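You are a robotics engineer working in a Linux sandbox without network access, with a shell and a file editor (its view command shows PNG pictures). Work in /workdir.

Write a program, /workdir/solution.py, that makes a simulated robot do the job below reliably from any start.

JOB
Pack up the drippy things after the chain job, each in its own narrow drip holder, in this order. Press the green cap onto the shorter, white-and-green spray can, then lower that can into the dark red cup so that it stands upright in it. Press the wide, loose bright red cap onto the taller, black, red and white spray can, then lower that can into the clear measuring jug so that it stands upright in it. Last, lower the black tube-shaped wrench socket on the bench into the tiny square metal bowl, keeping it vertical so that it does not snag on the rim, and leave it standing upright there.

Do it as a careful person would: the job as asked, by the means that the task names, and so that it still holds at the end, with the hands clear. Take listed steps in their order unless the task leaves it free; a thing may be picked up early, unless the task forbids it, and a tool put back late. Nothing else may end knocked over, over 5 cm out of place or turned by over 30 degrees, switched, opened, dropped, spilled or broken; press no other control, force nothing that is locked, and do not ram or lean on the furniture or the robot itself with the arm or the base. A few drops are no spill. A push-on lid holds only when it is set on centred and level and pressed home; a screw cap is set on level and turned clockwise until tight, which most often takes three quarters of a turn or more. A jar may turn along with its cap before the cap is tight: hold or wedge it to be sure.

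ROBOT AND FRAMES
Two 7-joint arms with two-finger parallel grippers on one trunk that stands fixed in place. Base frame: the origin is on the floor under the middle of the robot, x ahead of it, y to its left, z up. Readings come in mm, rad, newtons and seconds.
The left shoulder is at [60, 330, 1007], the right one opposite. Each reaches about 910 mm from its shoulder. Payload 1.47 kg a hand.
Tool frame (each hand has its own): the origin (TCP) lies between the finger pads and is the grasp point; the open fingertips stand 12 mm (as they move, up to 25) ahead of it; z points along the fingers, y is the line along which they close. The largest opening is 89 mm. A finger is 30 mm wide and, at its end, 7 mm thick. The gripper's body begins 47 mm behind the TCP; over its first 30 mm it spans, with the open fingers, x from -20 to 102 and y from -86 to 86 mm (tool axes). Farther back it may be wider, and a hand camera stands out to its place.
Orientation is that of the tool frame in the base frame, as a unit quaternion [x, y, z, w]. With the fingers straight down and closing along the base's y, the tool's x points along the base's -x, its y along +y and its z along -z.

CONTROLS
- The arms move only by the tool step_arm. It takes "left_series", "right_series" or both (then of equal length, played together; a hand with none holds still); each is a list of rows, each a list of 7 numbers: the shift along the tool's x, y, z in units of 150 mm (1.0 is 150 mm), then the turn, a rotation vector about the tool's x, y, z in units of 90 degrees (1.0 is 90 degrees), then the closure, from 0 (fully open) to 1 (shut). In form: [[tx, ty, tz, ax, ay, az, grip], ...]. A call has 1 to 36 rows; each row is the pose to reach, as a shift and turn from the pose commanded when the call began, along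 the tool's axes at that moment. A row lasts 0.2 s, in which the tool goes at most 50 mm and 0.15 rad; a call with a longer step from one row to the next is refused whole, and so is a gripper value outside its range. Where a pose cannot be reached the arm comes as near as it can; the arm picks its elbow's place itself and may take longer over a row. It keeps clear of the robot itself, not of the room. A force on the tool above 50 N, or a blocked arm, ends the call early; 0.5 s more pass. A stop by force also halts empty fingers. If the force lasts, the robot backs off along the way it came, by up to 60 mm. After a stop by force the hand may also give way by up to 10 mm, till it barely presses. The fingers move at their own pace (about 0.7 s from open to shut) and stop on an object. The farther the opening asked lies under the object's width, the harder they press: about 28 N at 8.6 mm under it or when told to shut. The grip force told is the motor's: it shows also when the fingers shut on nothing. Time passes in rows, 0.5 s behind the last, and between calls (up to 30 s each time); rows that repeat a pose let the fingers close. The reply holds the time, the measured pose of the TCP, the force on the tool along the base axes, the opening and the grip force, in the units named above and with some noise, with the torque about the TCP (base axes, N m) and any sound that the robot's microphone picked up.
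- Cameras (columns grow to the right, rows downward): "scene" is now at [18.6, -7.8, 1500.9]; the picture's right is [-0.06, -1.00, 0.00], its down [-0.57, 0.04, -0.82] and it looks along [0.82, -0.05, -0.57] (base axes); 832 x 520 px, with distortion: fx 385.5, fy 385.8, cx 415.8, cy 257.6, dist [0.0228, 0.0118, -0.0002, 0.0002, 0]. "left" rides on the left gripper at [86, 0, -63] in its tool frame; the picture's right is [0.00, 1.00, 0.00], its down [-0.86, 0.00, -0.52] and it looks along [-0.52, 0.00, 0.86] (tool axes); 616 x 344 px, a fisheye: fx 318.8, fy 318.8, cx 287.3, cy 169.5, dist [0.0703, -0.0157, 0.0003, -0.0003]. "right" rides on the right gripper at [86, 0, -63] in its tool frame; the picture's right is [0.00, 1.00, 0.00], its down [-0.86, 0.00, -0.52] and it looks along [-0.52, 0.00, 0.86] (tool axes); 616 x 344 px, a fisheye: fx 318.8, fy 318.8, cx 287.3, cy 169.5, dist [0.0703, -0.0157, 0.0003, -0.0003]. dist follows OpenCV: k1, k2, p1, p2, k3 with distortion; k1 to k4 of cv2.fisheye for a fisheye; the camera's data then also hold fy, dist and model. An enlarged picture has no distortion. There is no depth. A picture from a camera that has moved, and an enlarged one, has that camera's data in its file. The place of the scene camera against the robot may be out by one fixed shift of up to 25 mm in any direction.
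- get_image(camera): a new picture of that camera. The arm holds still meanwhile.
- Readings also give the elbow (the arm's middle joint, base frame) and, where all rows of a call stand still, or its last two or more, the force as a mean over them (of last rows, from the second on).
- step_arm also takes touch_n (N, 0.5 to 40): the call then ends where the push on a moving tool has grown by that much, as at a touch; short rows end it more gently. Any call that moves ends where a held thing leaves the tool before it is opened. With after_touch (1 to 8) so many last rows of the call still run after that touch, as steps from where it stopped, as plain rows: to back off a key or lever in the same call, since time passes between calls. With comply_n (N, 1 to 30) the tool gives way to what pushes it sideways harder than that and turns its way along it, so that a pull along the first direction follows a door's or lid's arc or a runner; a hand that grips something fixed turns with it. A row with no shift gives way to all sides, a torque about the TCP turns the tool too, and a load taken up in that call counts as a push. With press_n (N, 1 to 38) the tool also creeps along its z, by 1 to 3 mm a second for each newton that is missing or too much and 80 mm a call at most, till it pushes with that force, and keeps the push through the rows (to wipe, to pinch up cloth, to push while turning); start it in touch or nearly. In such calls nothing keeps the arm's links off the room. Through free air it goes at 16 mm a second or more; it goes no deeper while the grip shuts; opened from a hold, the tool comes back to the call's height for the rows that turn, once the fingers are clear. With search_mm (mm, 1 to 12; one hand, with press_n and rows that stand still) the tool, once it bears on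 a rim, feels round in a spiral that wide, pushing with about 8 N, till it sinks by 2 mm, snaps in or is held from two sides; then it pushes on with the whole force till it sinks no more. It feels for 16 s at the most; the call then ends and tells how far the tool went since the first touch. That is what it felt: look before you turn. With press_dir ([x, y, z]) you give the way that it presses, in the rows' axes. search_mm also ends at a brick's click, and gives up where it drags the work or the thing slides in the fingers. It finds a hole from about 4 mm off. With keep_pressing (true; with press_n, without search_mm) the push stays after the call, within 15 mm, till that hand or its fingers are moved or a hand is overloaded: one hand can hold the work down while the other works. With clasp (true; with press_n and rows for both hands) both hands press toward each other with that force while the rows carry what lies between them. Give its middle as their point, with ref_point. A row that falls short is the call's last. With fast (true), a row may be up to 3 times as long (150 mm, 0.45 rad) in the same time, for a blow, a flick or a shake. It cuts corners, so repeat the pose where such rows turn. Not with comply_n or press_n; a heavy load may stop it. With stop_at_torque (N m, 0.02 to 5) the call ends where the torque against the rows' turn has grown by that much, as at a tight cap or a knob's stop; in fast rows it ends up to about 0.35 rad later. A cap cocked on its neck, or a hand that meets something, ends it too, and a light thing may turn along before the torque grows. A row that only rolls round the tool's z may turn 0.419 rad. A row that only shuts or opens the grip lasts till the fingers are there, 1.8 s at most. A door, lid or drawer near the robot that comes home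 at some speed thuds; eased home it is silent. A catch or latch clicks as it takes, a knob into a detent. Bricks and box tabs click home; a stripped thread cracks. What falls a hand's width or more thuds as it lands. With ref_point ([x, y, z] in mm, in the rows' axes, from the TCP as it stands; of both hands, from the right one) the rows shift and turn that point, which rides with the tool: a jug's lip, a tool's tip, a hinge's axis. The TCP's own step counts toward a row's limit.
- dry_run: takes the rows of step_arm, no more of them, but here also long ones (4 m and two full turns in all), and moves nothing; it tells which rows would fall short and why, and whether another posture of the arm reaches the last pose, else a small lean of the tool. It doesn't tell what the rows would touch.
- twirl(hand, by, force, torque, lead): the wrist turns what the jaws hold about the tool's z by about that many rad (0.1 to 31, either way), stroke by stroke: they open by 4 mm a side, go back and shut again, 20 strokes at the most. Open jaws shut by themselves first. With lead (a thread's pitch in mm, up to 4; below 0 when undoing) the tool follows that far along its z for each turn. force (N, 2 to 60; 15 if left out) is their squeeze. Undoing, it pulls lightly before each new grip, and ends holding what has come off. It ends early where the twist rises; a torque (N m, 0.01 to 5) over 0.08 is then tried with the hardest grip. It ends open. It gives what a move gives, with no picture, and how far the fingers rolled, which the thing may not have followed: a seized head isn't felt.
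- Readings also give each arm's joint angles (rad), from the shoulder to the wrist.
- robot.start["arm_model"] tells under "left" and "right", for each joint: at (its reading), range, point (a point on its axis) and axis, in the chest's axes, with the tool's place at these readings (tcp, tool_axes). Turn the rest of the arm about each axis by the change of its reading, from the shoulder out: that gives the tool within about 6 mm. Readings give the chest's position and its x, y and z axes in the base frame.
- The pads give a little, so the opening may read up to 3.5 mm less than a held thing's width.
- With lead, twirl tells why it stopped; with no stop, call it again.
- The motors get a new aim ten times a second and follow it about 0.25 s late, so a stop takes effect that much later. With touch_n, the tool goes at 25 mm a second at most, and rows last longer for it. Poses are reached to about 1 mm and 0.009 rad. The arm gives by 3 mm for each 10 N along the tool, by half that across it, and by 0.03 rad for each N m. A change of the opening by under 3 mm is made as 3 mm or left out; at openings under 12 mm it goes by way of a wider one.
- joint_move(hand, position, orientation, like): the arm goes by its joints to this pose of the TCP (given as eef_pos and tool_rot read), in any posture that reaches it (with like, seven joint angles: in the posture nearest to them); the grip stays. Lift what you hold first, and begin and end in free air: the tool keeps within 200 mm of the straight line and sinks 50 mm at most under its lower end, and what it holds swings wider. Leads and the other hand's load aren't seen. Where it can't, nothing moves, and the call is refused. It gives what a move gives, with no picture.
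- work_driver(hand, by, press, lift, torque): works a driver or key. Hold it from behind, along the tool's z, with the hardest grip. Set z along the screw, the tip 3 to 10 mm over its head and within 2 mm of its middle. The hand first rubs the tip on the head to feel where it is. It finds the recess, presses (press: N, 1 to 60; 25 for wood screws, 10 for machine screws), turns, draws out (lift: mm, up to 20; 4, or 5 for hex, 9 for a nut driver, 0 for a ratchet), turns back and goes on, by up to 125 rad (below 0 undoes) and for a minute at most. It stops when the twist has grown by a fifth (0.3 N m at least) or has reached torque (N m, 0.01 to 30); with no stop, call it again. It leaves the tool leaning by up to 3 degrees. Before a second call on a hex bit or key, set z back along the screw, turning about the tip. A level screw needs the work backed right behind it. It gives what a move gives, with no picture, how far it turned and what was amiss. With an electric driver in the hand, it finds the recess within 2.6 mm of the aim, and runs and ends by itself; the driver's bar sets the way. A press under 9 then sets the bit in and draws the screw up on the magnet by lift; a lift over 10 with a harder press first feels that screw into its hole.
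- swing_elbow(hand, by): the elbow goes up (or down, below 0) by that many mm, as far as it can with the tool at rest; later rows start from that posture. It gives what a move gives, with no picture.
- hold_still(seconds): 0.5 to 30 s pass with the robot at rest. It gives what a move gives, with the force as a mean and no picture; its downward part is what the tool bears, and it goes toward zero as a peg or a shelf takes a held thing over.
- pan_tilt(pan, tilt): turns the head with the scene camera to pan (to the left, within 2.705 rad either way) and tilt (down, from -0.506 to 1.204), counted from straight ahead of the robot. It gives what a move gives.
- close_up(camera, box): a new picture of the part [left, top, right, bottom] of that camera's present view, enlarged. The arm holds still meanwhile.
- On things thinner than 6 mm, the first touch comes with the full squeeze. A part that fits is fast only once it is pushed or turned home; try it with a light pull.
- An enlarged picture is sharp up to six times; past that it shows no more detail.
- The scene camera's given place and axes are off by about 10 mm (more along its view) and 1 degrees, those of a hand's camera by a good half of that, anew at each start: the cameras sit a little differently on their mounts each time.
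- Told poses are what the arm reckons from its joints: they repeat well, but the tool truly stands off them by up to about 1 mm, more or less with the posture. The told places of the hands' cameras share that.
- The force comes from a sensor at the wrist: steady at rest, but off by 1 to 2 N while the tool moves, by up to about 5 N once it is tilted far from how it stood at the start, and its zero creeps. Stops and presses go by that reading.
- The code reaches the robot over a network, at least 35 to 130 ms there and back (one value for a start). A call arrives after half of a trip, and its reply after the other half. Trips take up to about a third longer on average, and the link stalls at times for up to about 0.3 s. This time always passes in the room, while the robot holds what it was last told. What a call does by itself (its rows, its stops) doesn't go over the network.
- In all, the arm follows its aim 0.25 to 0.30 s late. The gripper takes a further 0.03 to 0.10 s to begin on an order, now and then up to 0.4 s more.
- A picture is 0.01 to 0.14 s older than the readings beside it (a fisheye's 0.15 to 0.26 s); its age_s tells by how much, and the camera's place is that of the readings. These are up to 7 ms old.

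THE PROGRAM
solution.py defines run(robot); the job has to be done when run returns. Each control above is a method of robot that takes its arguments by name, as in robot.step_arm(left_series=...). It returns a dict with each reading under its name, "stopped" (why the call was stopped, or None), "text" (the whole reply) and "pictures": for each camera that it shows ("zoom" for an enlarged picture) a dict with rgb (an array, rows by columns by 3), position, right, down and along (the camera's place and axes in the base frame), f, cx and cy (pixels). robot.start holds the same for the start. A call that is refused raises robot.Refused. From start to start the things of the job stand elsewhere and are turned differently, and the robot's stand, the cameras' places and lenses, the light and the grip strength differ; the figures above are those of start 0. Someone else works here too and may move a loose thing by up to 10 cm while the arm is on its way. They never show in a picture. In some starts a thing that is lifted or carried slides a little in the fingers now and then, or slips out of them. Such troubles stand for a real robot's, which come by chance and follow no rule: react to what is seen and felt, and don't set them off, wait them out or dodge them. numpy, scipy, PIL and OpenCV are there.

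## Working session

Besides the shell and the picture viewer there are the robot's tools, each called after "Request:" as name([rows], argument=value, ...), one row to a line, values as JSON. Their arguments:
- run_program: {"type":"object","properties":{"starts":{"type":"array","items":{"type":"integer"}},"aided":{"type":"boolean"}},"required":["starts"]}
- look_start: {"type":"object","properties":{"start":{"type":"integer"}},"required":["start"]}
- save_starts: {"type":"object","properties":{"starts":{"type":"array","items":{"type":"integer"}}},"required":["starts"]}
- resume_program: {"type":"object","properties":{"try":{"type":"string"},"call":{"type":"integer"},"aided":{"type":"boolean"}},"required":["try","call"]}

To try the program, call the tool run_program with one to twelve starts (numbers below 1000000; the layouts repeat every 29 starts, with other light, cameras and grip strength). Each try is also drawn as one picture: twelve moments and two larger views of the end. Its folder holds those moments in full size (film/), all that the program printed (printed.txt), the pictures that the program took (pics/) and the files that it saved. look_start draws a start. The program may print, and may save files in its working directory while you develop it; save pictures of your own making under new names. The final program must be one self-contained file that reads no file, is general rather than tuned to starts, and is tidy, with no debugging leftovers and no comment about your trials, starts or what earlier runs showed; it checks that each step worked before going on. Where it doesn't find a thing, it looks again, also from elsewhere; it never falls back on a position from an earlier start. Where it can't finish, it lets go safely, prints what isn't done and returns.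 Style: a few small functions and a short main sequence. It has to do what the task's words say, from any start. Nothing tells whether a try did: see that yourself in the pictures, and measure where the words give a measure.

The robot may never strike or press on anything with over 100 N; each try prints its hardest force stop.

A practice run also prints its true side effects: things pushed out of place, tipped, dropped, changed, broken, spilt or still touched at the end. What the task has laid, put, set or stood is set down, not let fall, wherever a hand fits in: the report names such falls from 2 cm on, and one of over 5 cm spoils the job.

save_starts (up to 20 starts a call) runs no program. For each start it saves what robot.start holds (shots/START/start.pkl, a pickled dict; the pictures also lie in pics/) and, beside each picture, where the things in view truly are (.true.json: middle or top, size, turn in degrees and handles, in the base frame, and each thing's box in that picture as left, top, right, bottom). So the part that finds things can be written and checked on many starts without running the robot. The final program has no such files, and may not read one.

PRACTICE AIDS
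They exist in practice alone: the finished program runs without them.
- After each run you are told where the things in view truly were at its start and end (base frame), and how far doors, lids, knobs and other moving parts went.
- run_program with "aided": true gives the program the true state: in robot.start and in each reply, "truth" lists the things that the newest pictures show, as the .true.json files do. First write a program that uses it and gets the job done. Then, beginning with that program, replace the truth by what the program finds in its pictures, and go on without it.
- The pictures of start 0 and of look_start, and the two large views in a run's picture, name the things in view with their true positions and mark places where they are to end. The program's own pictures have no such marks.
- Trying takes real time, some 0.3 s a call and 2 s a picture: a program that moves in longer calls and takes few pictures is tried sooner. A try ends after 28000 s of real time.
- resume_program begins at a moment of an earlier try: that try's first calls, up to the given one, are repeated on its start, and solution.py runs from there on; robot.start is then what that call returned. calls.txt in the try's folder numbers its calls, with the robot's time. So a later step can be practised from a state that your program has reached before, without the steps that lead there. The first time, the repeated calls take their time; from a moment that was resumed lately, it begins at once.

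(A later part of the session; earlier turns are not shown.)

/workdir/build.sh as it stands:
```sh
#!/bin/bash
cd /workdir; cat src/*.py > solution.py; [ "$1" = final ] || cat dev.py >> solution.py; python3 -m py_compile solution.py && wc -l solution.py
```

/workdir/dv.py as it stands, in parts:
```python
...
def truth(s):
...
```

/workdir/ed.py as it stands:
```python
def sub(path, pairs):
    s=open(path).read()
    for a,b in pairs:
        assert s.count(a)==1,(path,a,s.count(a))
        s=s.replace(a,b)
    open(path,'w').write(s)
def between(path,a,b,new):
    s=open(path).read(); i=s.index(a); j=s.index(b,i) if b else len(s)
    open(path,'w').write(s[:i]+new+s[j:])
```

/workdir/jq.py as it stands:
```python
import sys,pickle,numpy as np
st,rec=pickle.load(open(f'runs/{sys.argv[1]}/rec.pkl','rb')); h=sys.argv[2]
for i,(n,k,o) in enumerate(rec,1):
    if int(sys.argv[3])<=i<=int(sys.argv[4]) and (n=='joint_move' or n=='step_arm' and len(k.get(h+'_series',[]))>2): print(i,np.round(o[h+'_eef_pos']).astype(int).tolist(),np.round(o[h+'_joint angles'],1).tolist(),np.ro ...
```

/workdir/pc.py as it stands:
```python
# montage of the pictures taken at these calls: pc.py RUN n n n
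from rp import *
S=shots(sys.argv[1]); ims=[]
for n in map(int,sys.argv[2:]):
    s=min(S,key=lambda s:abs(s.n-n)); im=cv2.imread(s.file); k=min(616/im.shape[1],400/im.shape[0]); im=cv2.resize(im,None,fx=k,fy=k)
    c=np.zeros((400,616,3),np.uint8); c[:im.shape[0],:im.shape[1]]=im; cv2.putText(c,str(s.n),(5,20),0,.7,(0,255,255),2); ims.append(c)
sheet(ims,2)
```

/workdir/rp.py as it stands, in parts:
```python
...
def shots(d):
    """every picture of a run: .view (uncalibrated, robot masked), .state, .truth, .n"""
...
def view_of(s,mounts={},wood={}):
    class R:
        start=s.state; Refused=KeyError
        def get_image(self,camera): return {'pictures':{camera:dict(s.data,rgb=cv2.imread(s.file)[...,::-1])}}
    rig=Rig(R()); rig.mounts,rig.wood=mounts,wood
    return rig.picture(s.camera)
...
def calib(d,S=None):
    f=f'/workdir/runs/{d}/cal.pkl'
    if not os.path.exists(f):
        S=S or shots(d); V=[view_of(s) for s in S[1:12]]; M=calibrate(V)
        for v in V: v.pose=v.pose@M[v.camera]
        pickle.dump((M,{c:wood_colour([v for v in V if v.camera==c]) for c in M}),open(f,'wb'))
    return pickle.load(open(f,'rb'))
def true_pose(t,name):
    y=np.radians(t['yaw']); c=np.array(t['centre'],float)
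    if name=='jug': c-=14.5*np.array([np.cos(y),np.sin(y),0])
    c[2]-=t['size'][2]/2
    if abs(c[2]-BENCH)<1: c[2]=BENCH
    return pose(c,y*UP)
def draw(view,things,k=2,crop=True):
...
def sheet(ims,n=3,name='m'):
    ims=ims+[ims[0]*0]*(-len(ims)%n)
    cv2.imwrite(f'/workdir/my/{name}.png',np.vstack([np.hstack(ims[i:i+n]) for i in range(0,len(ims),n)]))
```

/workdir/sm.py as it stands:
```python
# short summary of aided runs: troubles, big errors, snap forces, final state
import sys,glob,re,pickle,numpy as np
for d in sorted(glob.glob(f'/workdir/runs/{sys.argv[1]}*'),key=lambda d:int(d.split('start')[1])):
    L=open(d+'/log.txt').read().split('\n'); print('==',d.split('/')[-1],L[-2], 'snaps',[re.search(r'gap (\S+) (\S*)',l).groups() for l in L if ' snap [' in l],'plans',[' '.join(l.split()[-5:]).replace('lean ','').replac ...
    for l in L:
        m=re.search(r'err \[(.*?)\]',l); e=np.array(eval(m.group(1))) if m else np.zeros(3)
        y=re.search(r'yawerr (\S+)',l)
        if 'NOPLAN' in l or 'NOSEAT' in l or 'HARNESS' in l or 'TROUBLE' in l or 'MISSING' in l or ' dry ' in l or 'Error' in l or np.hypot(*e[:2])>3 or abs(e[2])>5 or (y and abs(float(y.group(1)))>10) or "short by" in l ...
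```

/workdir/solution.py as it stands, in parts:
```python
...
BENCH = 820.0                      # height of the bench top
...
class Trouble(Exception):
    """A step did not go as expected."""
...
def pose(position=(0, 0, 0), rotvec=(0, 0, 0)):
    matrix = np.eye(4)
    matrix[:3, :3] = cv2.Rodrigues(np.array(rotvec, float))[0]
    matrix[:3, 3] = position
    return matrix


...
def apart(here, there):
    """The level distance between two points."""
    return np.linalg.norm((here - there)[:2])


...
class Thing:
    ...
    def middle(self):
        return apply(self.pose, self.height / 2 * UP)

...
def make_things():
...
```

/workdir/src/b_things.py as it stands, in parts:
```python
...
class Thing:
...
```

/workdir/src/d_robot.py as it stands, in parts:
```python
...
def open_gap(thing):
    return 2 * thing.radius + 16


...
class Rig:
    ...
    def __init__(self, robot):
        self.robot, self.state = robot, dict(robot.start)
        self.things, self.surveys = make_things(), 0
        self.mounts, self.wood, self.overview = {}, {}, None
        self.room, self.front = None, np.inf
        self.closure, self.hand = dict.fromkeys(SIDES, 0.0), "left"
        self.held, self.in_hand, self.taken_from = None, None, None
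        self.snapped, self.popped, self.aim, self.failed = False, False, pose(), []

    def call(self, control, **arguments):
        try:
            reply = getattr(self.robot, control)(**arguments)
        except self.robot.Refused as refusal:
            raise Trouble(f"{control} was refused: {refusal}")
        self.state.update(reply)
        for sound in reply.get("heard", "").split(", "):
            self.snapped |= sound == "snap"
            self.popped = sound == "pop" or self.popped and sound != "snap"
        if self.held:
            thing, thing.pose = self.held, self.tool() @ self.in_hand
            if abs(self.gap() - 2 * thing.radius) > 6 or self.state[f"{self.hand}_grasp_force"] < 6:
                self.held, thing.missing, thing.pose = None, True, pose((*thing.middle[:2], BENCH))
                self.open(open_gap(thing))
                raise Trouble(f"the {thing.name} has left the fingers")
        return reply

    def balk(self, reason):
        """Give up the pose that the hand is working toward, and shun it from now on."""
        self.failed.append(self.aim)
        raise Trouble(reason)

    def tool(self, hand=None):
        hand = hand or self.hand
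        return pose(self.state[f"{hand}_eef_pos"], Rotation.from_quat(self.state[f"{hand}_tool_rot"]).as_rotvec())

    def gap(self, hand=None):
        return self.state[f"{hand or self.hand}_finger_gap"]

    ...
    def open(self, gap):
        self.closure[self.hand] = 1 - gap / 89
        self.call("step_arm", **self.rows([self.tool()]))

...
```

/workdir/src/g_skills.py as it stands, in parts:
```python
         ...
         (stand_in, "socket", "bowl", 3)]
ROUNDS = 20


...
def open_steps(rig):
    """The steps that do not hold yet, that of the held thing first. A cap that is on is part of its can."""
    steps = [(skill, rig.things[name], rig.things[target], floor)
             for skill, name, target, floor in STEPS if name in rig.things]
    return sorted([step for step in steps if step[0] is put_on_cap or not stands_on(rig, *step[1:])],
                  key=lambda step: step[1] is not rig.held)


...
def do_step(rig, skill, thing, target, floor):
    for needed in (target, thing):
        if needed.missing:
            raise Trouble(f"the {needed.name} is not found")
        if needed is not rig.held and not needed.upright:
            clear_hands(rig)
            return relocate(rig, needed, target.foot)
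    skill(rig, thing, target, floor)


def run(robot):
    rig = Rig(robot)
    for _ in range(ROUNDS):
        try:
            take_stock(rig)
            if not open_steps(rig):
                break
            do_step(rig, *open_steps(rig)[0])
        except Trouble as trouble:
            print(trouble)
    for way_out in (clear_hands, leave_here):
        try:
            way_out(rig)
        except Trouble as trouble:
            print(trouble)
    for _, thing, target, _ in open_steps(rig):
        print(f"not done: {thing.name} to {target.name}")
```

```bash
cd /workdir; grep -E "HARNESS|green cap" runs/026_start12/log.txt | cut -c1-170 | sed -n 1,12p; python3 pc.py 026_start12 62 63 66 72
```

```text
[37] find green cap  ([599.7, 400.6, 820.0], 0.0) [0.22] err [-0.3, 0.6, 0.0] truetilt 0
[38] plan green cap [599.4, 400.5, 849.7] left lean 23.0 yaw 10.0
[43] find green cap  ([599.6, 400.4, 820.0], 0.0) [0.3] err [-0.4, 0.4, 0.0] truetilt 0
[47] find green cap  ([599.5, 400.2, 820.0], 0.0) [0.25] err [-0.5, 0.2, 0.0] truetilt 0
[53] hold green cap [0.17, 0.18, 0.18, 0.18] grip [-0.3, 0.2, 29.7] tilt 0.0 err [-0.5, -0.1, 0.1] truetilt 0
[54] HARNESS drop green cap [650.0, 250.0, 820.0] toward 77
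[58] TROUBLE the green cap has left the fingers
[92] find green cap MISSING ([654.8, 272.2, 820.0], 0.0) [-0.02, 0.04, 0.03, 0.03] err [-364.2, 43.2, -10.0] truetilt 90 axis [0.0, 0.0, 1.0]
[92] TROUBLE the green cap is not found
[125] find green cap MISSING ([654.8, 272.2, 820.0], 0.0) [-0.03, 0.09, 0.09, 0.09] err [-364.2, 43.2, -10.0] truetilt 90 axis [0.0, 0.0, 1.0]
[125] TROUBLE the green cap is not found
[158] find green cap MISSING ([654.8, 272.2, 820.0], 0.0) [-0.02, 0.07, 0.07, 0.07] err [-364.2, 43.2, -10.0] truetilt 90 axis [0.0, 0.0, 1.0]
```

View /workdir/my/m.png

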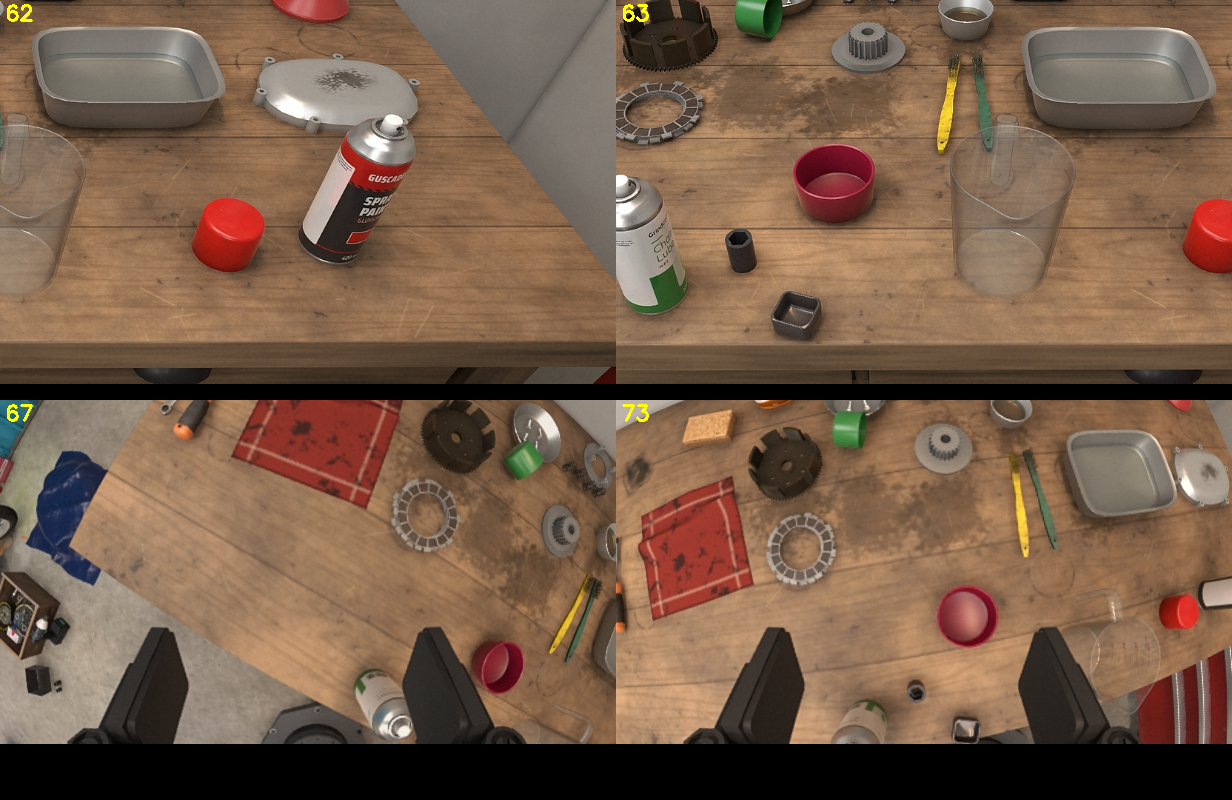

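```bash
cd /workdir; python3 - <<'E'
from ed import *
sub('src/d_robot.py',[
('''        if self.held:
            thing, thing.pose = self.held, self.tool() @ self.in_hand
            if abs(self.gap() - 2 * thing.radius) > 6 or self.state[f"{self.hand}_grasp_force"] < 6:
                self.held, thing.missing, thing.pose = None, True, pose((*thing.middle[:2], BENCH))
                self.open(open_gap(thing))
                raise Trouble(f"the {thing.name} has left the fingers")
        return reply
''','''        if self.held:
            self.check_hold()
        return reply

    def check_hold(self):
        """Follow the held thing. If it is gone, it will be looked for first on the bench or the seat below."""
        thing, thing.pose = self.held, self.tool() @ self.in_hand
        if abs(self.gap() - 2 * thing.radius) > 6 or self.state[f"{self.hand}_grasp_force"] < 6:
            seat = self.aim @ self.in_hand
            thing.pose = seat if apart(seat[:3, 3], thing.foot) < 20 else pose((*thing.middle[:2], BENCH))
            self.held, thing.missing = None, True
            self.open(open_gap(thing))
            raise Trouble(f"the {thing.name} has left the fingers")
'''),
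('self.things, self.surveys = make_things(), 0','self.things, self.surveys, self.vain_searches = make_things(), 0, 0'),
])
sub('src/g_skills.py',[
('ROUNDS = 20\n','ROUNDS, VAIN_SEARCHES = 20, 6\n'),
('''        if needed.missing:
''','''        if needed.missing:
            rig.vain_searches += 1
'''),
('if not open_steps(rig):','if not open_steps(rig) or rig.vain_searches >= VAIN_SEARCHES:'),
('''        except Trouble as trouble:
            print(trouble)
    for way_out''','''        except (Trouble, ValueError, cv2.error) as trouble:
            print(trouble)
    for way_out'''),
])
E
./build.sh final; python3 -m pyflakes solution.py 2>&1 | head; awk 'length>120' solution.py; grep -n "wrist(\|link_balls(" solution.py; tail -5 src/e_find.py | cat -A | tail -5; sed -n '/^def pick/,/^def lower/p' solution.py
```

```text
1228 solution.py
python3.13: No module named pyflakes
        Thing("socket", [(0, 7, 1), (0, 13.8, 1), (39.8, 14, 1), (39.8, 8.9, 1)], "black", (24, 14), grip=23, turns=(0, 20, 40)),
454:def wrist(tool, toward):
460:def link_balls(start, end):
481:    return np.vstack([link_balls(*link) for link in zip(corners, corners[1:])])
747:    return 230 < np.linalg.norm(wrist(tool, shoulder(hand)) - shoulder(hand)) < REACH
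751:    joint = wrist(tool, shoulder(hand) - 400 * UP)
752:    return np.vstack([hand_balls(tool, gap), link_balls(joint, (joint + shoulder(hand) + 150 * UP) / 2)])
    if (stayed or 0) > LIKELY:$
        thing.pose = updated(thing.pose, best)$
        rig.in_hand = np.linalg.inv(tool) @ thing.pose$
$
$
def pick(rig, thing, hand, take):
    """Take a thing, lift it till it hangs free, and make sure that it has come along and is held deep enough."""
    rig.hand = hand
    grasp(rig, thing, take)
    take, empty, deep = rig.tool(), rig.force(), np.linalg.inv(rig.in_hand)
    rig.in_hand[1, 3] -= (rig.in_hand @ np.r_[deep[2, 3] * UP, 1])[1]
    rig.glide(raised(take, 22 + 2 * apart(take[:3, 3], thing.middle)), step=20)
    look(rig, thing)
    weightless = thing.parts and (empty - rig.force())[2] < 1.2
    if weightless or distance(deep, np.linalg.inv(rig.in_hand))[0] > 0.4 * (thing.height - thing.grip):
        rig.move(take, step=5, touch_n=4)
        rig.popped |= bool(weightless) and distance(rig.tool(), take)[0] < 10
        let_go(rig, rig.taken_from.pose)
        raise Trouble(f"the {thing.name} has not come along")


def uncap(rig, thing):
    """The cap has come loose: from now on it is a thing of its own again."""
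    can, cap = thing.parts
    can.pose, cap.pose = thing.pose, thing.pose @ pose((thing.height - cap.height) * UP)
    rig.things.update({can.name: can, cap.name: cap})
    rig.snapped = rig.popped = False


def lower(rig, seat, slack=8):
```

```bash
cd /workdir; python3 - <<'E'
from ed import *
sub('src/b_things.py',[('''        Thing("socket", [(0, 7, 1), (0, 13.8, 1), (39.8, 14, 1), (39.8, 8.9, 1)], "black", (24, 14), grip=23, turns=(0, 20, 40)),
''','''        Thing("socket", [(0, 7, 1), (0, 13.8, 1), (39.8, 14, 1), (39.8, 8.9, 1)], "black", (24, 14), grip=23,
              turns=(0, 20, 40)),
''')])
E
./build.sh
```

```text
1292 solution.py
```

Request:
run_program(starts=[100,101,102,103,104,105,106,107,108,109,110,111], aided=true)

```text
start 100: the program ran to its end; ended at 305 s after 232 calls; force stops 0; side effects: none; picture: runs/027_start100/film.png
truly, at the start (base frame, mm): chain lube can middle [589.0, 438.0, 901.0], turned 7.0 degrees; dark red parts cup middle [781.0, 109.0, 843.0], turned 8.0 degrees; spray can middle [697.0, -422.0, 909.0], turned -2.0 degrees; measuring jug middle [555.0, -101.0, 892.0], turned -12.0 degrees; extra-large impact socket middle [791.0, 23.0, 840.0], turned 69.0 degrees; float bowl middle [523.0, 155.0, 832.0], turned 95.0 degrees
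truly, at the end (base frame, mm): chain lube can middle [782.0, 110.0, 905.0], turned -23.0 degrees; dark red parts cup middle [781.0, 109.0, 843.0], turned 8.0 degrees; spray can middle [542.0, -100.0, 913.0], turned 38.0 degrees; measuring jug middle [555.0, -101.0, 892.0], turned -11.0 degrees; extra-large impact socket middle [523.0, 153.0, 844.0], turned 38.0 degrees; float bowl middle [523.0, 155.0, 832.0], turned 95.0 degrees
truly, parts that move: right workbench drawer slides from 0 (shut) to 545 (open) mm: 0 at the start, 0 to 0 on the way, 0 at the end; left workbench drawer slides from 0 (shut) to 545 (open) mm: 0 at the start, 0 to 0 on the way, 0 at the end

start 101: the program ran to its end; ended at 346 s after 270 calls; force stops 0; side effects: none; picture: runs/027_start101/film.png
truly, at the start (base frame, mm): chain lube can middle [637.0, 202.0, 901.0], turned -46.0 degrees; dark red parts cup middle [809.0, 11.0, 843.0], turned -7.0 degrees; spray can middle [725.0, -323.0, 909.0], turned -131.0 degrees; measuring jug middle [552.0, -241.0, 892.0], turned 93.0 degrees; extra-large impact socket middle [485.0, 95.0, 840.0], turned 14.0 degrees; float bowl middle [526.0, 32.0, 832.0], turned -44.0 degrees
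truly, at the end (base frame, mm): chain lube can middle [810.0, 12.0, 905.0], turned -57.0 degrees; dark red parts cup middle [809.0, 11.0, 843.0], turned -7.0 degrees; spray can middle [554.0, -257.0, 913.0], turned -121.0 degrees; measuring jug middle [552.0, -241.0, 892.0], turned 93.0 degrees; extra-large impact socket middle [526.0, 31.0, 844.0], turned 24.0 degrees; float bowl middle [526.0, 32.0, 832.0], turned -44.0 degrees; lid middle [554.0, -257.0, 997.0], turned -11.0 degrees
truly, parts that move: left workbench drawer slides from 0 (shut) to 545 (open) mm: 0 at the start, 0 to 0 on the way, 0 at the end; right workbench drawer slides from 0 (shut) to 545 (open) mm: 0 at the start, 0 to 0 on the way, 0 at the end

start 102: the program ran to its end; ended at 423 s after 306 calls; force stops 0; side effects: none; picture: runs/027_start102/film.png
truly, at the start (base frame, mm): chain lube can middle [502.0, 258.0, 901.0], turned 54.0 degrees; dark red parts cup middle [784.0, 11.0, 843.0], turned -91.0 degrees; spray can middle [720.0, -232.0, 909.0], turned 38.0 degrees; measuring jug middle [586.0, -229.0, 892.0], turned 95.0 degrees; extra-large impact socket middle [553.0, 109.0, 840.0], turned 12.0 degrees; float bowl middle [648.0, 143.0, 832.0], turned 82.0 degrees
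truly, at the end (base frame, mm): chain lube can middle [785.0, 10.0, 905.0], turned 44.0 degrees; dark red parts cup middle [784.0, 11.0, 843.0], turned -91.0 degrees; spray can middle [588.0, -245.0, 913.0], turned 42.0 degrees; measuring jug middle [586.0, -229.0, 892.0], turned 95.0 degrees; extra-large impact socket middle [647.0, 143.0, 844.0], turned 12.0 degrees; float bowl middle [648.0, 143.0, 832.0], turned 82.0 degrees; lid middle [588.0, -245.0, 997.0], turned -45.0 degrees
truly, parts that move: left workbench drawer slides from 0 (shut) to 545 (open) mm: 0 at the start, 0 to 0 on the way, 0 at the end; right workbench drawer slides from 0 (shut) to 545 (open) mm: 0 at the start, 0 to 0 on the way, 0 at the end
the tall can has left the fingers

start 103: the program ran to its end; ended at 527 s after 392 calls; force stops 0; side effects: none; picture: runs/027_start103/film.png
truly, at the start (base frame, mm): chain lube can middle [530.0, 232.0, 901.0], turned -127.0 degrees; dark red parts cup middle [812.0, 97.0, 843.0], turned -149.0 degrees; spray can middle [674.0, -277.0, 909.0], turned -91.0 degrees; measuring jug middle [636.0, 10.0, 892.0], turned 84.0 degrees; extra-large impact socket middle [657.0, 147.0, 840.0], turned 9.0 degrees; float bowl middle [526.0, -164.0, 832.0], turned -143.0 degrees
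truly, at the end (base frame, mm): chain lube can middle [812.0, 98.0, 905.0], turned -115.0 degrees; dark red parts cup middle [812.0, 97.0, 843.0], turned -149.0 degrees; spray can middle [635.0, -6.0, 913.0], turned -61.0 degrees; measuring jug middle [636.0, 10.0, 892.0], turned 84.0 degrees; extra-large impact socket middle [526.0, -165.0, 844.0], turned 35.0 degrees; float bowl middle [526.0, -164.0, 832.0], turned -143.0 degrees
truly, parts that move: right workbench drawer slides from 0 (shut) to 545 (open) mm: 0 at the start, 0 to 0 on the way, 0 at the end; left workbench drawer slides from 0 (shut) to 545 (open) mm: 0 at the start, 0 to 0 on the way, 0 at the end
the short can has to be taken anew
the short can has to be taken anew
the short can has to be taken anew
the short can has to be taken anew
no free way
the short can has to be taken anew

start 104: the program ran to its end; ended at 358 s after 267 calls; force stops 0; side effects: none; picture: runs/027_start104/film.png
truly, at the start (base frame, mm): chain lube can middle [683.0, 305.0, 901.0], turned -33.0 degrees; dark red parts cup middle [801.0, 143.0, 843.0], turned -144.0 degrees; spray can middle [697.0, -207.0, 909.0], turned 80.0 degrees; measuring jug middle [637.0, -53.0, 892.0], turned 170.0 degrees; extra-large impact socket middle [594.0, 234.0, 840.0], turned -47.0 degrees; float bowl middle [620.0, 65.0, 832.0], turned -76.0 degrees
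truly, at the end (base frame, mm): chain lube can middle [802.0, 143.0, 905.0], turned -43.0 degrees; dark red parts cup middle [801.0, 143.0, 843.0], turned -144.0 degrees; spray can middle [652.0, -54.0, 913.0], turned 90.0 degrees; measuring jug middle [637.0, -53.0, 892.0], turned 170.0 degrees; extra-large impact socket middle [621.0, 65.0, 844.0], turned -56.0 degrees; float bowl middle [620.0, 65.0, 832.0], turned -76.0 degrees
truly, parts that move: left workbench drawer slides from 0 (shut) to 545 (open) mm: 0 at the start, 0 to 0 on the way, 0 at the end; right workbench drawer slides from 0 (shut) to 545 (open) mm: 0 at the start, 0 to 0 on the way, 0 at the end

start 105: the program ran to its end; ended at 335 s after 250 calls; force stops 0; side effects: none; picture: runs/027_start105/film.png
truly, at the start (base frame, mm): chain lube can middle [506.0, 320.0, 901.0], turned -148.0 degrees; dark red parts cup middle [841.0, 176.0, 843.0], turned -166.0 degrees; spray can middle [633.0, -168.0, 909.0], turned 169.0 degrees; measuring jug middle [543.0, 10.0, 892.0], turned -115.0 degrees; extra-large impact socket middle [572.0, 179.0, 840.0], turned -108.0 degrees; float bowl middle [722.0, 117.0, 832.0], turned -125.0 degrees
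truly, at the end (base frame, mm): chain lube can middle [841.0, 176.0, 905.0], turned -158.0 degrees; dark red parts cup middle [841.0, 176.0, 843.0], turned -166.0 degrees; spray can middle [550.0, 22.0, 913.0], turned 180.0 degrees; measuring jug middle [543.0, 10.0, 892.0], turned -115.0 degrees; extra-large impact socket middle [722.0, 117.0, 844.0], turned -108.0 degrees; float bowl middle [722.0, 117.0, 832.0], turned -125.0 degrees
truly, parts that move: right workbench drawer slides from 0 (shut) to 545 (open) mm: 0 at the start, 0 to 0 on the way, 0 at the end; left workbench drawer slides from 0 (shut) to 545 (open) mm: 0 at the start, 0 to 0 on the way, 0 at the end

start 106: the program ran to its end; ended at 335 s after 246 calls; force stops 0; side effects: none; picture: runs/027_start106/film.png
truly, at the start (base frame, mm): chain lube can middle [678.0, 245.0, 901.0], turned 59.0 degrees; dark red parts cup middle [882.0, 118.0, 843.0], turned -95.0 degrees; spray can middle [546.0, -288.0, 909.0], turned -174.0 degrees; measuring jug middle [686.0, -191.0, 892.0], turned -4.0 degrees; extra-large impact socket middle [765.0, 30.0, 840.0], turned -96.0 degrees; float bowl middle [545.0, 165.0, 832.0], turned -127.0 degrees
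truly, at the end (base frame, mm): chain lube can middle [883.0, 118.0, 905.0], turned 49.0 degrees; dark red parts cup middle [882.0, 118.0, 843.0], turned -95.0 degrees; spray can middle [671.0, -190.0, 913.0], turned -163.0 degrees; measuring jug middle [686.0, -191.0, 892.0], turned -4.0 degrees; extra-large impact socket middle [546.0, 165.0, 844.0], turned -95.0 degrees; float bowl middle [545.0, 165.0, 832.0], turned -127.0 degrees
truly, parts that move: left workbench drawer slides from 0 (shut) to 545 (open) mm: 0 at the start, 0 to 0 on the way, 0 at the end; right workbench drawer slides from 0 (shut) to 545 (open) mm: 0 at the start, 0 to 0 on the way, 0 at the end

start 107: the program ran to its end; ended at 369 s after 278 calls; force stops 0; side effects: none; picture: runs/027_start107/film.png
truly, at the start (base frame, mm): chain lube can middle [678.0, 426.0, 901.0], turned 90.0 degrees; dark red parts cup middle [679.0, 245.0, 843.0], turned 104.0 degrees; spray can middle [635.0, -472.0, 909.0], turned 162.0 degrees; measuring jug middle [599.0, -194.0, 892.0], turned -105.0 degrees; extra-large impact socket middle [782.0, 3.0, 840.0], turned -6.0 degrees; float bowl middle [548.0, 199.0, 832.0], turned -14.0 degrees
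truly, at the end (base frame, mm): chain lube can middle [680.0, 245.0, 905.0], turned 71.0 degrees; dark red parts cup middle [679.0, 245.0, 843.0], turned 104.0 degrees; spray can middle [604.0, -179.0, 913.0], turned -178.0 degrees; measuring jug middle [599.0, -194.0, 892.0], turned -105.0 degrees; extra-large impact socket middle [548.0, 199.0, 844.0], turned -6.0 degrees; float bowl middle [548.0, 199.0, 832.0], turned -14.0 degrees
truly, parts that move: right workbench drawer slides from 0 (shut) to 545 (open) mm: 0 at the start, 0 to 0 on the way, 0 at the end; left workbench drawer slides from 0 (shut) to 545 (open) mm: 0 at the start, 0 to 0 on the way, 0 at the end
the green cap has left the fingers

start 108: the program ran to its end; ended at 889 s after 517 calls; force stops 0; side effects: none; picture: runs/027_start108/film.png
truly, at the start (base frame, mm): chain lube can middle [573.0, 150.0, 901.0], turned 35.0 degrees; dark red parts cup middle [888.0, 76.0, 843.0], turned -167.0 degrees; spray can middle [606.0, -235.0, 909.0], turned 117.0 degrees; measuring jug middle [704.0, -95.0, 892.0], turned 0.0 degrees; extra-large impact socket middle [796.0, 51.0, 840.0], turned 161.0 degrees; float bowl middle [693.0, 256.0, 832.0], turned 82.0 degrees
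truly, at the end (base frame, mm): chain lube can middle [890.0, 77.0, 905.0], turned 34.0 degrees; dark red parts cup middle [888.0, 76.0, 843.0], turned -167.0 degrees; spray can middle [690.0, -95.0, 913.0], turned 126.0 degrees; measuring jug middle [704.0, -95.0, 892.0], turned 0.0 degrees; extra-large impact socket middle [695.0, 256.0, 844.0], turned 156.0 degrees; float bowl middle [693.0, 256.0, 832.0], turned 82.0 degrees
truly, parts that move: left workbench drawer slides from 0 (shut) to 545 (open) mm: 0 at the start, 0 to 0 on the way, 0 at the end; right workbench drawer slides from 0 (shut) to 545 (open) mm: 0 at the start, 0 to 0 on the way, 0 at the end; top tool cabinet drawer slides from 0 (shut) to 375 (open) mm: 0 at the start, 0 to 0 on the way, 0 at the end; second tool cabinet drawer slides from 0 (shut) to 375 (open) mm: 0 at the start, 0 to 0 on the way, 0 at the end
the socket is not where it was
the socket is not where it was
the socket is not found
the socket is not found
the socket is not found
the socket is not found
the socket is not found
the socket is not found
not done: socket to bowl

start 109: the program ran to its end; ended at 348 s after 248 calls; force stops 0; side effects: none; picture: runs/027_start109/film.png
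truly, at the start (base frame, mm): chain lube can middle [611.0, 383.0, 901.0], turned 173.0 degrees; dark red parts cup middle [882.0, 85.0, 843.0], turned 177.0 degrees; spray can middle [649.0, -529.0, 909.0], turned -21.0 degrees; measuring jug middle [566.0, -176.0, 892.0], turned -105.0 degrees; extra-large impact socket middle [720.0, -27.0, 840.0], turned 78.0 degrees; float bowl middle [650.0, 81.0, 832.0], turned 87.0 degrees
truly, at the end (base frame, mm): chain lube can middle [884.0, 85.0, 905.0], turned 153.0 degrees; dark red parts cup middle [882.0, 85.0, 843.0], turned 177.0 degrees; spray can middle [572.0, -162.0, 913.0], turned 19.0 degrees; measuring jug middle [566.0, -176.0, 892.0], turned -104.0 degrees; extra-large impact socket middle [650.0, 81.0, 844.0], turned 88.0 degrees; float bowl middle [650.0, 81.0, 832.0], turned 87.0 degrees
truly, parts that move: left workbench drawer slides from 0 (shut) to 545 (open) mm: 0 at the start, 0 to 0 on the way, 0 at the end; right workbench drawer slides from 0 (shut) to 545 (open) mm: 0 at the start, 0 to 0 on the way, 0 at the end

start 110: the program ran to its end; ended at 317 s after 247 calls; force stops 0; side effects: none; picture: runs/027_start110/film.png
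truly, at the start (base frame, mm): chain lube can middle [467.0, 218.0, 901.0], turned 97.0 degrees; dark red parts cup middle [757.0, 70.0, 843.0], turned 159.0 degrees; spray can middle [646.0, -396.0, 909.0], turned 104.0 degrees; measuring jug middle [591.0, -159.0, 892.0], turned 83.0 degrees; extra-large impact socket middle [481.0, 129.0, 840.0], turned -93.0 degrees; float bowl middle [618.0, 58.0, 832.0], turned 94.0 degrees
truly, at the end (base frame, mm): chain lube can middle [756.0, 71.0, 905.0], turned 98.0 degrees; dark red parts cup middle [757.0, 70.0, 843.0], turned 159.0 degrees; spray can middle [590.0, -174.0, 913.0], turned 134.0 degrees; measuring jug middle [591.0, -159.0, 892.0], turned 83.0 degrees; extra-large impact socket middle [619.0, 58.0, 844.0], turned -107.0 degrees; float bowl middle [618.0, 58.0, 832.0], turned 94.0 degrees
truly, parts that move: left workbench drawer slides from 0 (shut) to 545 (open) mm: 0 at the start, 0 to 0 on the way, 0 at the end; right workbench drawer slides from 0 (shut) to 545 (open) mm: 0 at the start, 0 to 0 on the way, 0 at the end

start 111: the program ran to its end; ended at 318 s after 249 calls; force stops 0; side effects: none; picture: runs/027_start111/film.png
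truly, at the start (base frame, mm): chain lube can middle [540.0, 247.0, 901.0], turned -131.0 degrees; dark red parts cup middle [683.0, 110.0, 843.0], turned 177.0 degrees; spray can middle [514.0, -497.0, 909.0], turned 107.0 degrees; measuring jug middle [584.0, -168.0, 892.0], turned -9.0 degrees; extra-large impact socket middle [662.0, 368.0, 840.0], turned 154.0 degrees; float bowl middle [448.0, -27.0, 832.0], turned 158.0 degrees
truly, at the end (base frame, mm): chain lube can middle [684.0, 110.0, 905.0], turned -141.0 degrees; dark red parts cup middle [683.0, 110.0, 843.0], turned 177.0 degrees; spray can middle [570.0, -167.0, 913.0], turned 149.0 degrees; measuring jug middle [584.0, -168.0, 892.0], turned -8.0 degrees; extra-large impact socket middle [448.0, -28.0, 844.0], turned 115.0 degrees; float bowl middle [448.0, -27.0, 832.0], turned 158.0 degrees
truly, parts that move: left workbench drawer slides from 0 (shut) to 545 (open) mm: 0 at the start, 0 to 0 on the way, 0 at the end; right workbench drawer slides from 0 (shut) to 545 (open) mm: 0 at the start, 0 to 0 on the way, 0 at the end
```

```bash
cd /workdir; python3 sm.py 027_ | cut -c1-200 | awk '!/start(100|101|104|105|106|109|110|111)/ || /^ /' | head -60; grep -E "plan |seat |NOSEAT" runs/027_start103/log.txt | head -24; python3 jq.py 027_start103 left 75 200 | head -24
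```

```text
    [76] find green cap  ([633.4, 203.3, 950.0], 0.0) [0.19] err [-3.6, 1.3, -1.0] truetilt 0
    [94] find short can  ([633.8, 203.6, 820.0], 0.0) [0.25] err [-3.2, 1.6, 0.0] truetilt 0
    [120] hold short can [0.16, 0.19, 0.17, 0.17] grip [-0.6, -0.1, 150.8] tilt 0.2 err [-2.7, 1.8, 0.7] truetilt 0
== 027_start102 [306] cpu 72 snaps [('64.6', '20'), ('0.0', '28')] plans ['left 15 -10', 'left 38 -10', 'right 45 60', 'right 30 10', 'right 30 10', 'right 30 40']
    [191] TROUBLE the tall can has left the fingers
== 027_start103 [392] cpu 84 snaps [('66.0', '20'), ('66.0', '20')] plans ['left 15 -0', 'left 30 -10', 'left 30 -0', 'left 30 -0', 'left 30 -0', 'left 30 -0', 'left 38 -0', 'right 30 -0', 'right 30 -
    [93] NOSEAT 27
    [102] TROUBLE the short can has to be taken anew
    [123] NOSEAT 27
    [132] TROUBLE the short can has to be taken anew
    [153] NOSEAT 27
    [162] TROUBLE the short can has to be taken anew
    [183] NOSEAT 27
    [192] TROUBLE the short can has to be taken anew
    [218] TROUBLE no free way
    [221] NOSEAT 27
    [230] TROUBLE the short can has to be taken anew
    [77] find green cap  ([679.9, 305.0, 950.0], 0.0) [0.14] err [-3.1, 0.0, -1.0] truetilt 0
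    [93] find short can  ([679.9, 305.3, 820.0], 0.0) [0.25] err [-3.1, 0.3, 0.0] truetilt 0
== 027_start107 [278] cpu 63 snaps [('65.1', '16'), ('64.8', '16')] plans ['left 30 -0', 'left 30 -0', 'left 30 10', 'right 45 10', 'right 30 -10', 'left 30 -20']
    [51] TROUBLE the green cap has left the fingers
== 027_start108 [517] cpu 278 snaps [('66.0', '20'), ('0.0', '23')] plans ['left 30 -0', 'left 60 -20', 'right 30 10', 'right 30 10', 'left 38 -0', 'right -30 -142.3']
    [93] hold short can [0.18, 0.21, 0.2, 0.18] grip [-0.6, -0.0, 148.2] tilt 0.3 err [-2.7, -1.8, 1.4] truetilt 0
    [98] hold short can [0.19, 0.21, 0.2, 0.2] grip [-0.7, -0.2, 147.5] tilt 0.3 err [-3.5, -0.4, 0.3] truetilt 0
    [102] hold short can [0.21, 0.21, 0.2, 0.18] grip [-0.6, -0.3, 147.4] tilt 0.2 err [-3.6, -1.0, 1.5] truetilt 0
    [110] find short can  ([886.8, 76.2, 824.0], 0.0) [0.17] err [-3.2, -0.8, 0.0] truetilt 0
    [233] hold socket [0.1, 0.18, 0.16, 0.09] grip [-2.3, 1.9, 52.6] tilt 2.0 err [-3.4, -1.9, 3.0] truetilt 3
    [241] find socket MISSING ([691.1, 254.7, 823.0], 0.0) [0.01, -0.01, -0.02, -0.02] err [-3.9, -1.3, -1.0] truetilt 0
    [241] TROUBLE the socket is not where it was
    [275] find socket  ([428.7, -572.3, 834.0], 90.0) [0.27, 0.29, 0.28, 0.28] err [-282.1, -840.5, -10.0] truetilt 0
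    [283] find socket MISSING ([428.7, -572.3, 834.0], 90.0) [-0.04, -0.02, -0.02, -0.03] err [-282.1, -840.5, -10.0] truetilt 0
    [283] TROUBLE the socket is not where it was
    [318] find socket MISSING ([428.7, -572.3, 834.0], 90.0) [-0.02, 0.05, 0.03, 0.02] err [-282.1, -840.5, -10.0] truetilt 0
    [318] TROUBLE the socket is not found
    [351] find socket MISSING ([428.7, -572.3, 834.0], 90.0) [-0.02, 0.06, 0.05, 0.05] err [-282.1, -840.5, -10.0] truetilt 0
    [351] TROUBLE the socket is not found
    [384] find socket MISSING ([428.7, -572.3, 834.0], 90.0) [-0.0, 0.04, 0.03, 0.03] err [-282.1, -840.5, -10.0] truetilt 0
    [384] TROUBLE the socket is not found
    [417] find socket MISSING ([428.7, -572.3, 834.0], 90.0) [-0.02, 0.05, 0.03, 0.02] err [-282.1, -840.5, -10.0] truetilt 0
    [417] TROUBLE the socket is not found
    [450] find socket MISSING ([428.7, -572.3, 834.0], 90.0) [-0.01, 0.05, 0.05, 0.05] err [-282.1, -840.5, -10.0] truetilt 0
    [450] TROUBLE the socket is not found
    [483] find socket MISSING ([428.7, -572.3, 834.0], 90.0) [0.0, 0.18, 0.18, 0.16] err [-282.1, -840.5, -10.0] truetilt 0
    [483] TROUBLE the socket is not found
    [516] find socket MISSING ([428.7, -572.3, 834.0], 90.0) [-0.01, 0.04, 0.04, 0.03] err [-282.1, -840.5, -10.0] truetilt 0
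    [37] find short can  ([608.0, 383.8, 820.0], 0.0) [0.17, 0.01, -0.02, -0.03] err [-3.0, 0.8, 0.0] truetilt 0
    [37] find cup  ([879.3, 87.5, 820.0], 0.0) [0.23, -0.03] err [-2.7, 2.5, -0.5] truetilt 0
    [76] find tall can  ([648.7, -526.0, 820.0], 0.0) [0.21] err [-0.3, 3.0, 0.5] truetilt 0
    [76] find cup  ([879.6, 87.6, 820.0], 0.0) [0.26] err [-2.4, 2.6, -0.5] truetilt 0
    [86] find short can  ([603.0, 384.9, 820.0], 0.0) [0.21] err [-3.0, 0.9, 0.0] truetilt 0
    [92] hold short can [0.15, 0.18, 0.17, 0.15] grip [-1.0, -0.3, 149.6] tilt 0.2 err [-4.0, -1.1, 0.2] truetilt 0
    [97] hold short can [0.12, 0.15, 0.13, 0.11] grip [-1.0, -0.4, 149.2] tilt 0.3 err [-3.6, 0.4, 0.6] truetilt 0
    [97] find cup  ([879.7, 87.3, 820.0], 0.0) [0.17] err [-2.3, 2.3, -0.5] truetilt 0
    [101] hold short can [0.13, 0.17, 0.17, 0.16] grip [-1.1, -0.5, 149.1] tilt 0.4 err [-4.0, 1.7, 0.3] truetilt 0
    [101] find cup  ([879.6, 87.3, 820.0], 0.0) [0.24] err [-2.4, 2.3, -0.5] truetilt 0
    [110] find short can  ([881.5, 87.3, 824.0], 0.0) [0.17] err [-2.5, 2.3, 0.0] truetilt 0
    [115] find tall can  ([648.6, -525.9, 820.0], 0.0) [0.2] err [-0.4, 3.1, 0.5] truetilt 0
    [115] find short can  ([880.8, 87.4, 824.0], 0.0) [0.32] err [-3.2, 2.4, 0.0] truetilt 0
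    [115] find cup  ([879.6, 87.4, 820.0], 0.0) [0.26] err [-2.4, 2.4, -0.5] truetilt 0
    [170] find short can  ([880.8, 87.6, 824.0], 0.0) [0.32] err [-3.2, 2.6, 0.0] truetilt 0
[38] plan green cap [600.0, 350.6, 848.7] left lean 15.0 yaw -0.0
[54] seat green cap [530.0, 232.3, 950.0] up 1.0 lean 15.0 yaw -9.5
[78] plan short can [526.9, 233.5, 970.7] left lean 30.0 yaw -10.0
[93] NOSEAT 27
[94] seat short can [700.0, 300.0, 820.0] up 1.0 lean 30.2 yaw 0.4
[108] plan short can [699.6, 300.3, 970.7] left lean 30.0 yaw -0.0
[123] NOSEAT 27
[124] seat short can [700.0, 300.0, 820.0] up 1.0 lean 29.9 yaw 0.1
[138] plan short can [699.8, 300.4, 970.7] left lean 30.0 yaw -0.0
[153] NOSEAT 27
[154] seat short can [700.0, 300.0, 820.0] up 1.0 lean 29.6 yaw 0.0
[168] plan short can [700.3, 301.4, 970.7] left lean 30.0 yaw -0.0
[183] NOSEAT 27
[184] seat short can [700.0, 300.0, 820.0] up 1.0 lean 30.0 yaw -0.0
[198] plan short can [700.8, 300.3, 970.7] left lean 30.0 yaw -0.0
[214] seat short can [811.9, 97.7, 824.0] up 1.0 lean 30.0 yaw -19.8
[221] NOSEAT 27
[222] seat short can [700.0, 300.0, 820.0] up 1.0 lean 29.9 yaw 0.1
[236] plan short can [699.5, 300.2, 970.8] left lean 38.0 yaw -0.0
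[252] seat short can [812.1, 97.3, 824.0] up 1.0 lean 38.2 yaw 10.4
[274] plan red cap [590.2, -370.0, 850.2] right lean 30.0 yaw -0.0
[290] seat red cap [673.7, -276.3, 967.5] up 1.0 lean 29.8 yaw 0.2
[314] plan tall can [671.5, -276.9, 993.7] right lean 30.0 yaw -0.0
[331] seat tall can [635.4, -5.6, 823.0] up 1.0 lean 30.0 yaw 29.9
80 [488, 240, 1051] [-0.3, -0.6, 0.5, 2.5, 0.4, 0.7, -0.3] [-46, 272, 1279] 
84 [527, 233, 1030] [-0.4, -0.4, 0.5, 2.4, 0.3, 0.6, -0.2] [0, 279, 1294] 
88 [527, 233, 970] [-0.4, -0.3, 0.6, 2.5, 0.3, 0.4, -0.2] [26, 287, 1300] 
95 [702, 299, 1022] [-0.5, 0.2, 0.6, 1.8, -0.3, 0.6, 0.2] [175, 358, 1280] 
101 [700, 300, 977] [-0.5, 0.3, 0.5, 1.9, -0.4, 0.5, 0.3] [186, 362, 1275] 
103 [399, 560, 1198] [-0.7, -0.5, -0.1, 2.0, 0.4, 1.2, -0.8] [-14, 268, 1288] 
104 [400, 561, 1200] [-0.5, -0.5, -0.2, 2.0, 0.3, 1.2, -0.7] [-30, 287, 1287] 
110 [659, 300, 1050] [-0.4, 0.1, 0.4, 1.9, -0.1, 0.6, 0.1] [127, 332, 1297] 
114 [699, 300, 1030] [-0.3, 0.2, 0.4, 1.8, -0.2, 0.6, 0.2] [170, 346, 1283] 
118 [700, 300, 970] [-0.3, 0.3, 0.4, 1.9, -0.3, 0.5, 0.2] [187, 350, 1275] 
125 [701, 301, 1017] [-0.3, 0.2, 0.4, 1.8, -0.2, 0.6, 0.2] [174, 346, 1281] 
131 [700, 300, 972] [-0.3, 0.3, 0.4, 1.9, -0.2, 0.5, 0.2] [187, 349, 1276] 
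133 [399, 559, 1201] [-0.6, -0.5, -0.2, 2.0, 0.3, 1.2, -0.8] [-30, 285, 1287] 
134 [400, 560, 1200] [-0.5, -0.5, -0.2, 2.0, 0.3, 1.2, -0.7] [-32, 290, 1287] 
140 [661, 302, 1050] [-0.3, 0.1, 0.4, 1.9, -0.1, 0.6, 0.1] [128, 332, 1297] 
144 [699, 301, 1030] [-0.3, 0.2, 0.4, 1.8, -0.2, 0.6, 0.2] [170, 344, 1283] 
148 [699, 300, 970] [-0.3, 0.3, 0.3, 1.9, -0.3, 0.5, 0.2] [187, 348, 1276] 
155 [700, 300, 1017] [-0.3, 0.2, 0.4, 1.8, -0.2, 0.6, 0.2] [174, 344, 1282] 
161 [701, 301, 972] [-0.3, 0.3, 0.4, 1.9, -0.3, 0.5, 0.2] [188, 351, 1275] 
163 [399, 560, 1199] [-0.6, -0.5, -0.2, 2.0, 0.3, 1.2, -0.8] [-27, 283, 1288] 
164 [400, 560, 1200] [-0.5, -0.5, -0.2, 2.0, 0.3, 1.2, -0.7] [-31, 288, 1287] 
170 [660, 302, 1050] [-0.4, 0.1, 0.4, 1.9, -0.1, 0.6, 0.1] [128, 333, 1297] 
174 [700, 302, 1030] [-0.3, 0.2, 0.4, 1.8, -0.2, 0.6, 0.2] [170, 345, 1283] 
178 [700, 301, 971] [-0.3, 0.3, 0.4, 1.9, -0.3, 0.5, 0.2] [187, 349, 1275] 
```

```bash
cd /workdir; grep -E "socket|bowl" runs/027_start108/log.txt | awk -F'[][]' '$2>=200 && $2<=276' | cut -c1-150; cat > t37.py <<'E'
from rp import *
d='027_start108'; S=shots(d); M,W=calib(d,S); ims=[]
for n in (232,233,240,241):
    s=[s for s in S if s.n==n][0]; v=view_of(s,M,W); T=make_things(); T['socket'].pose=pose((691.1,254.7,823)); T['bowl'].pose=pose((-3,-1,0))@true_pose(s.truth['bowl'],'bowl')
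    ims.append(draw(v,[T['socket'],T['bowl']],k=4))
sheet(ims,4)
E
python3 t37.py
```

```text
[208] find socket  ([795.1, 51.1, 820.0], 0.0) [0.39] err [-0.9, 0.1, 0.0] truetilt 0
[208] find bowl  ([691.4, 255.9, 820.0], 0.0) [0.17] err [-1.6, -0.1, 0.0] truetilt 0
[209] plan socket [791.5, 51.1, 872.6] left lean 38.0 yaw -0.0
[214] find socket  ([794.5, 50.7, 820.0], 0.0) [0.15] err [-1.5, -0.3, 0.0] truetilt 0
[218] find socket  ([794.0, 50.1, 820.0], 0.0) [0.2] err [-2.0, -0.9, 0.0] truetilt 0
[224] hold socket [0.22, 0.22, 0.17, 0.17] grip [-2.3, 1.8, 52.5] tilt 0.0 err [-2.3, -1.7, 0.6] truetilt 1
[225] seat socket [691.4, 255.9, 823.0] up 1.0 lean 38.1 yaw -10.2
[229] hold socket [0.2, 0.2, 0.2, 0.15] grip [-2.4, 1.6, 52.4] tilt 0.3 err [-1.9, -1.6, 0.5] truetilt 1
[229] find bowl  ([691.3, 255.5, 820.0], 0.0) [0.15] err [-1.7, -0.5, 0.0] truetilt 0
[233] hold socket [0.1, 0.18, 0.16, 0.09] grip [-2.3, 1.9, 52.6] tilt 2.0 err [-3.4, -1.9, 3.0] truetilt 3
[233] find bowl  ([691.0, 255.2, 820.0], 0.0) [0.13] err [-2.0, -0.8, 0.0] truetilt 0
[241] find socket MISSING ([691.1, 254.7, 823.0], 0.0) [0.01, -0.01, -0.02, -0.02] err [-3.9, -1.3, -1.0] truetilt 0
[241] TROUBLE the socket is not where it was
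[275] find socket  ([428.7, -572.3, 834.0], 90.0) [0.27, 0.29, 0.28, 0.28] err [-282.1, -840.5, -10.0] truetilt 0
[275] find bowl  ([691.6, 255.7, 820.0], 0.0) [0.1, 0.1, 0.1, 0.08] err [-1.4, -0.3, 0.0] truetilt 0
```

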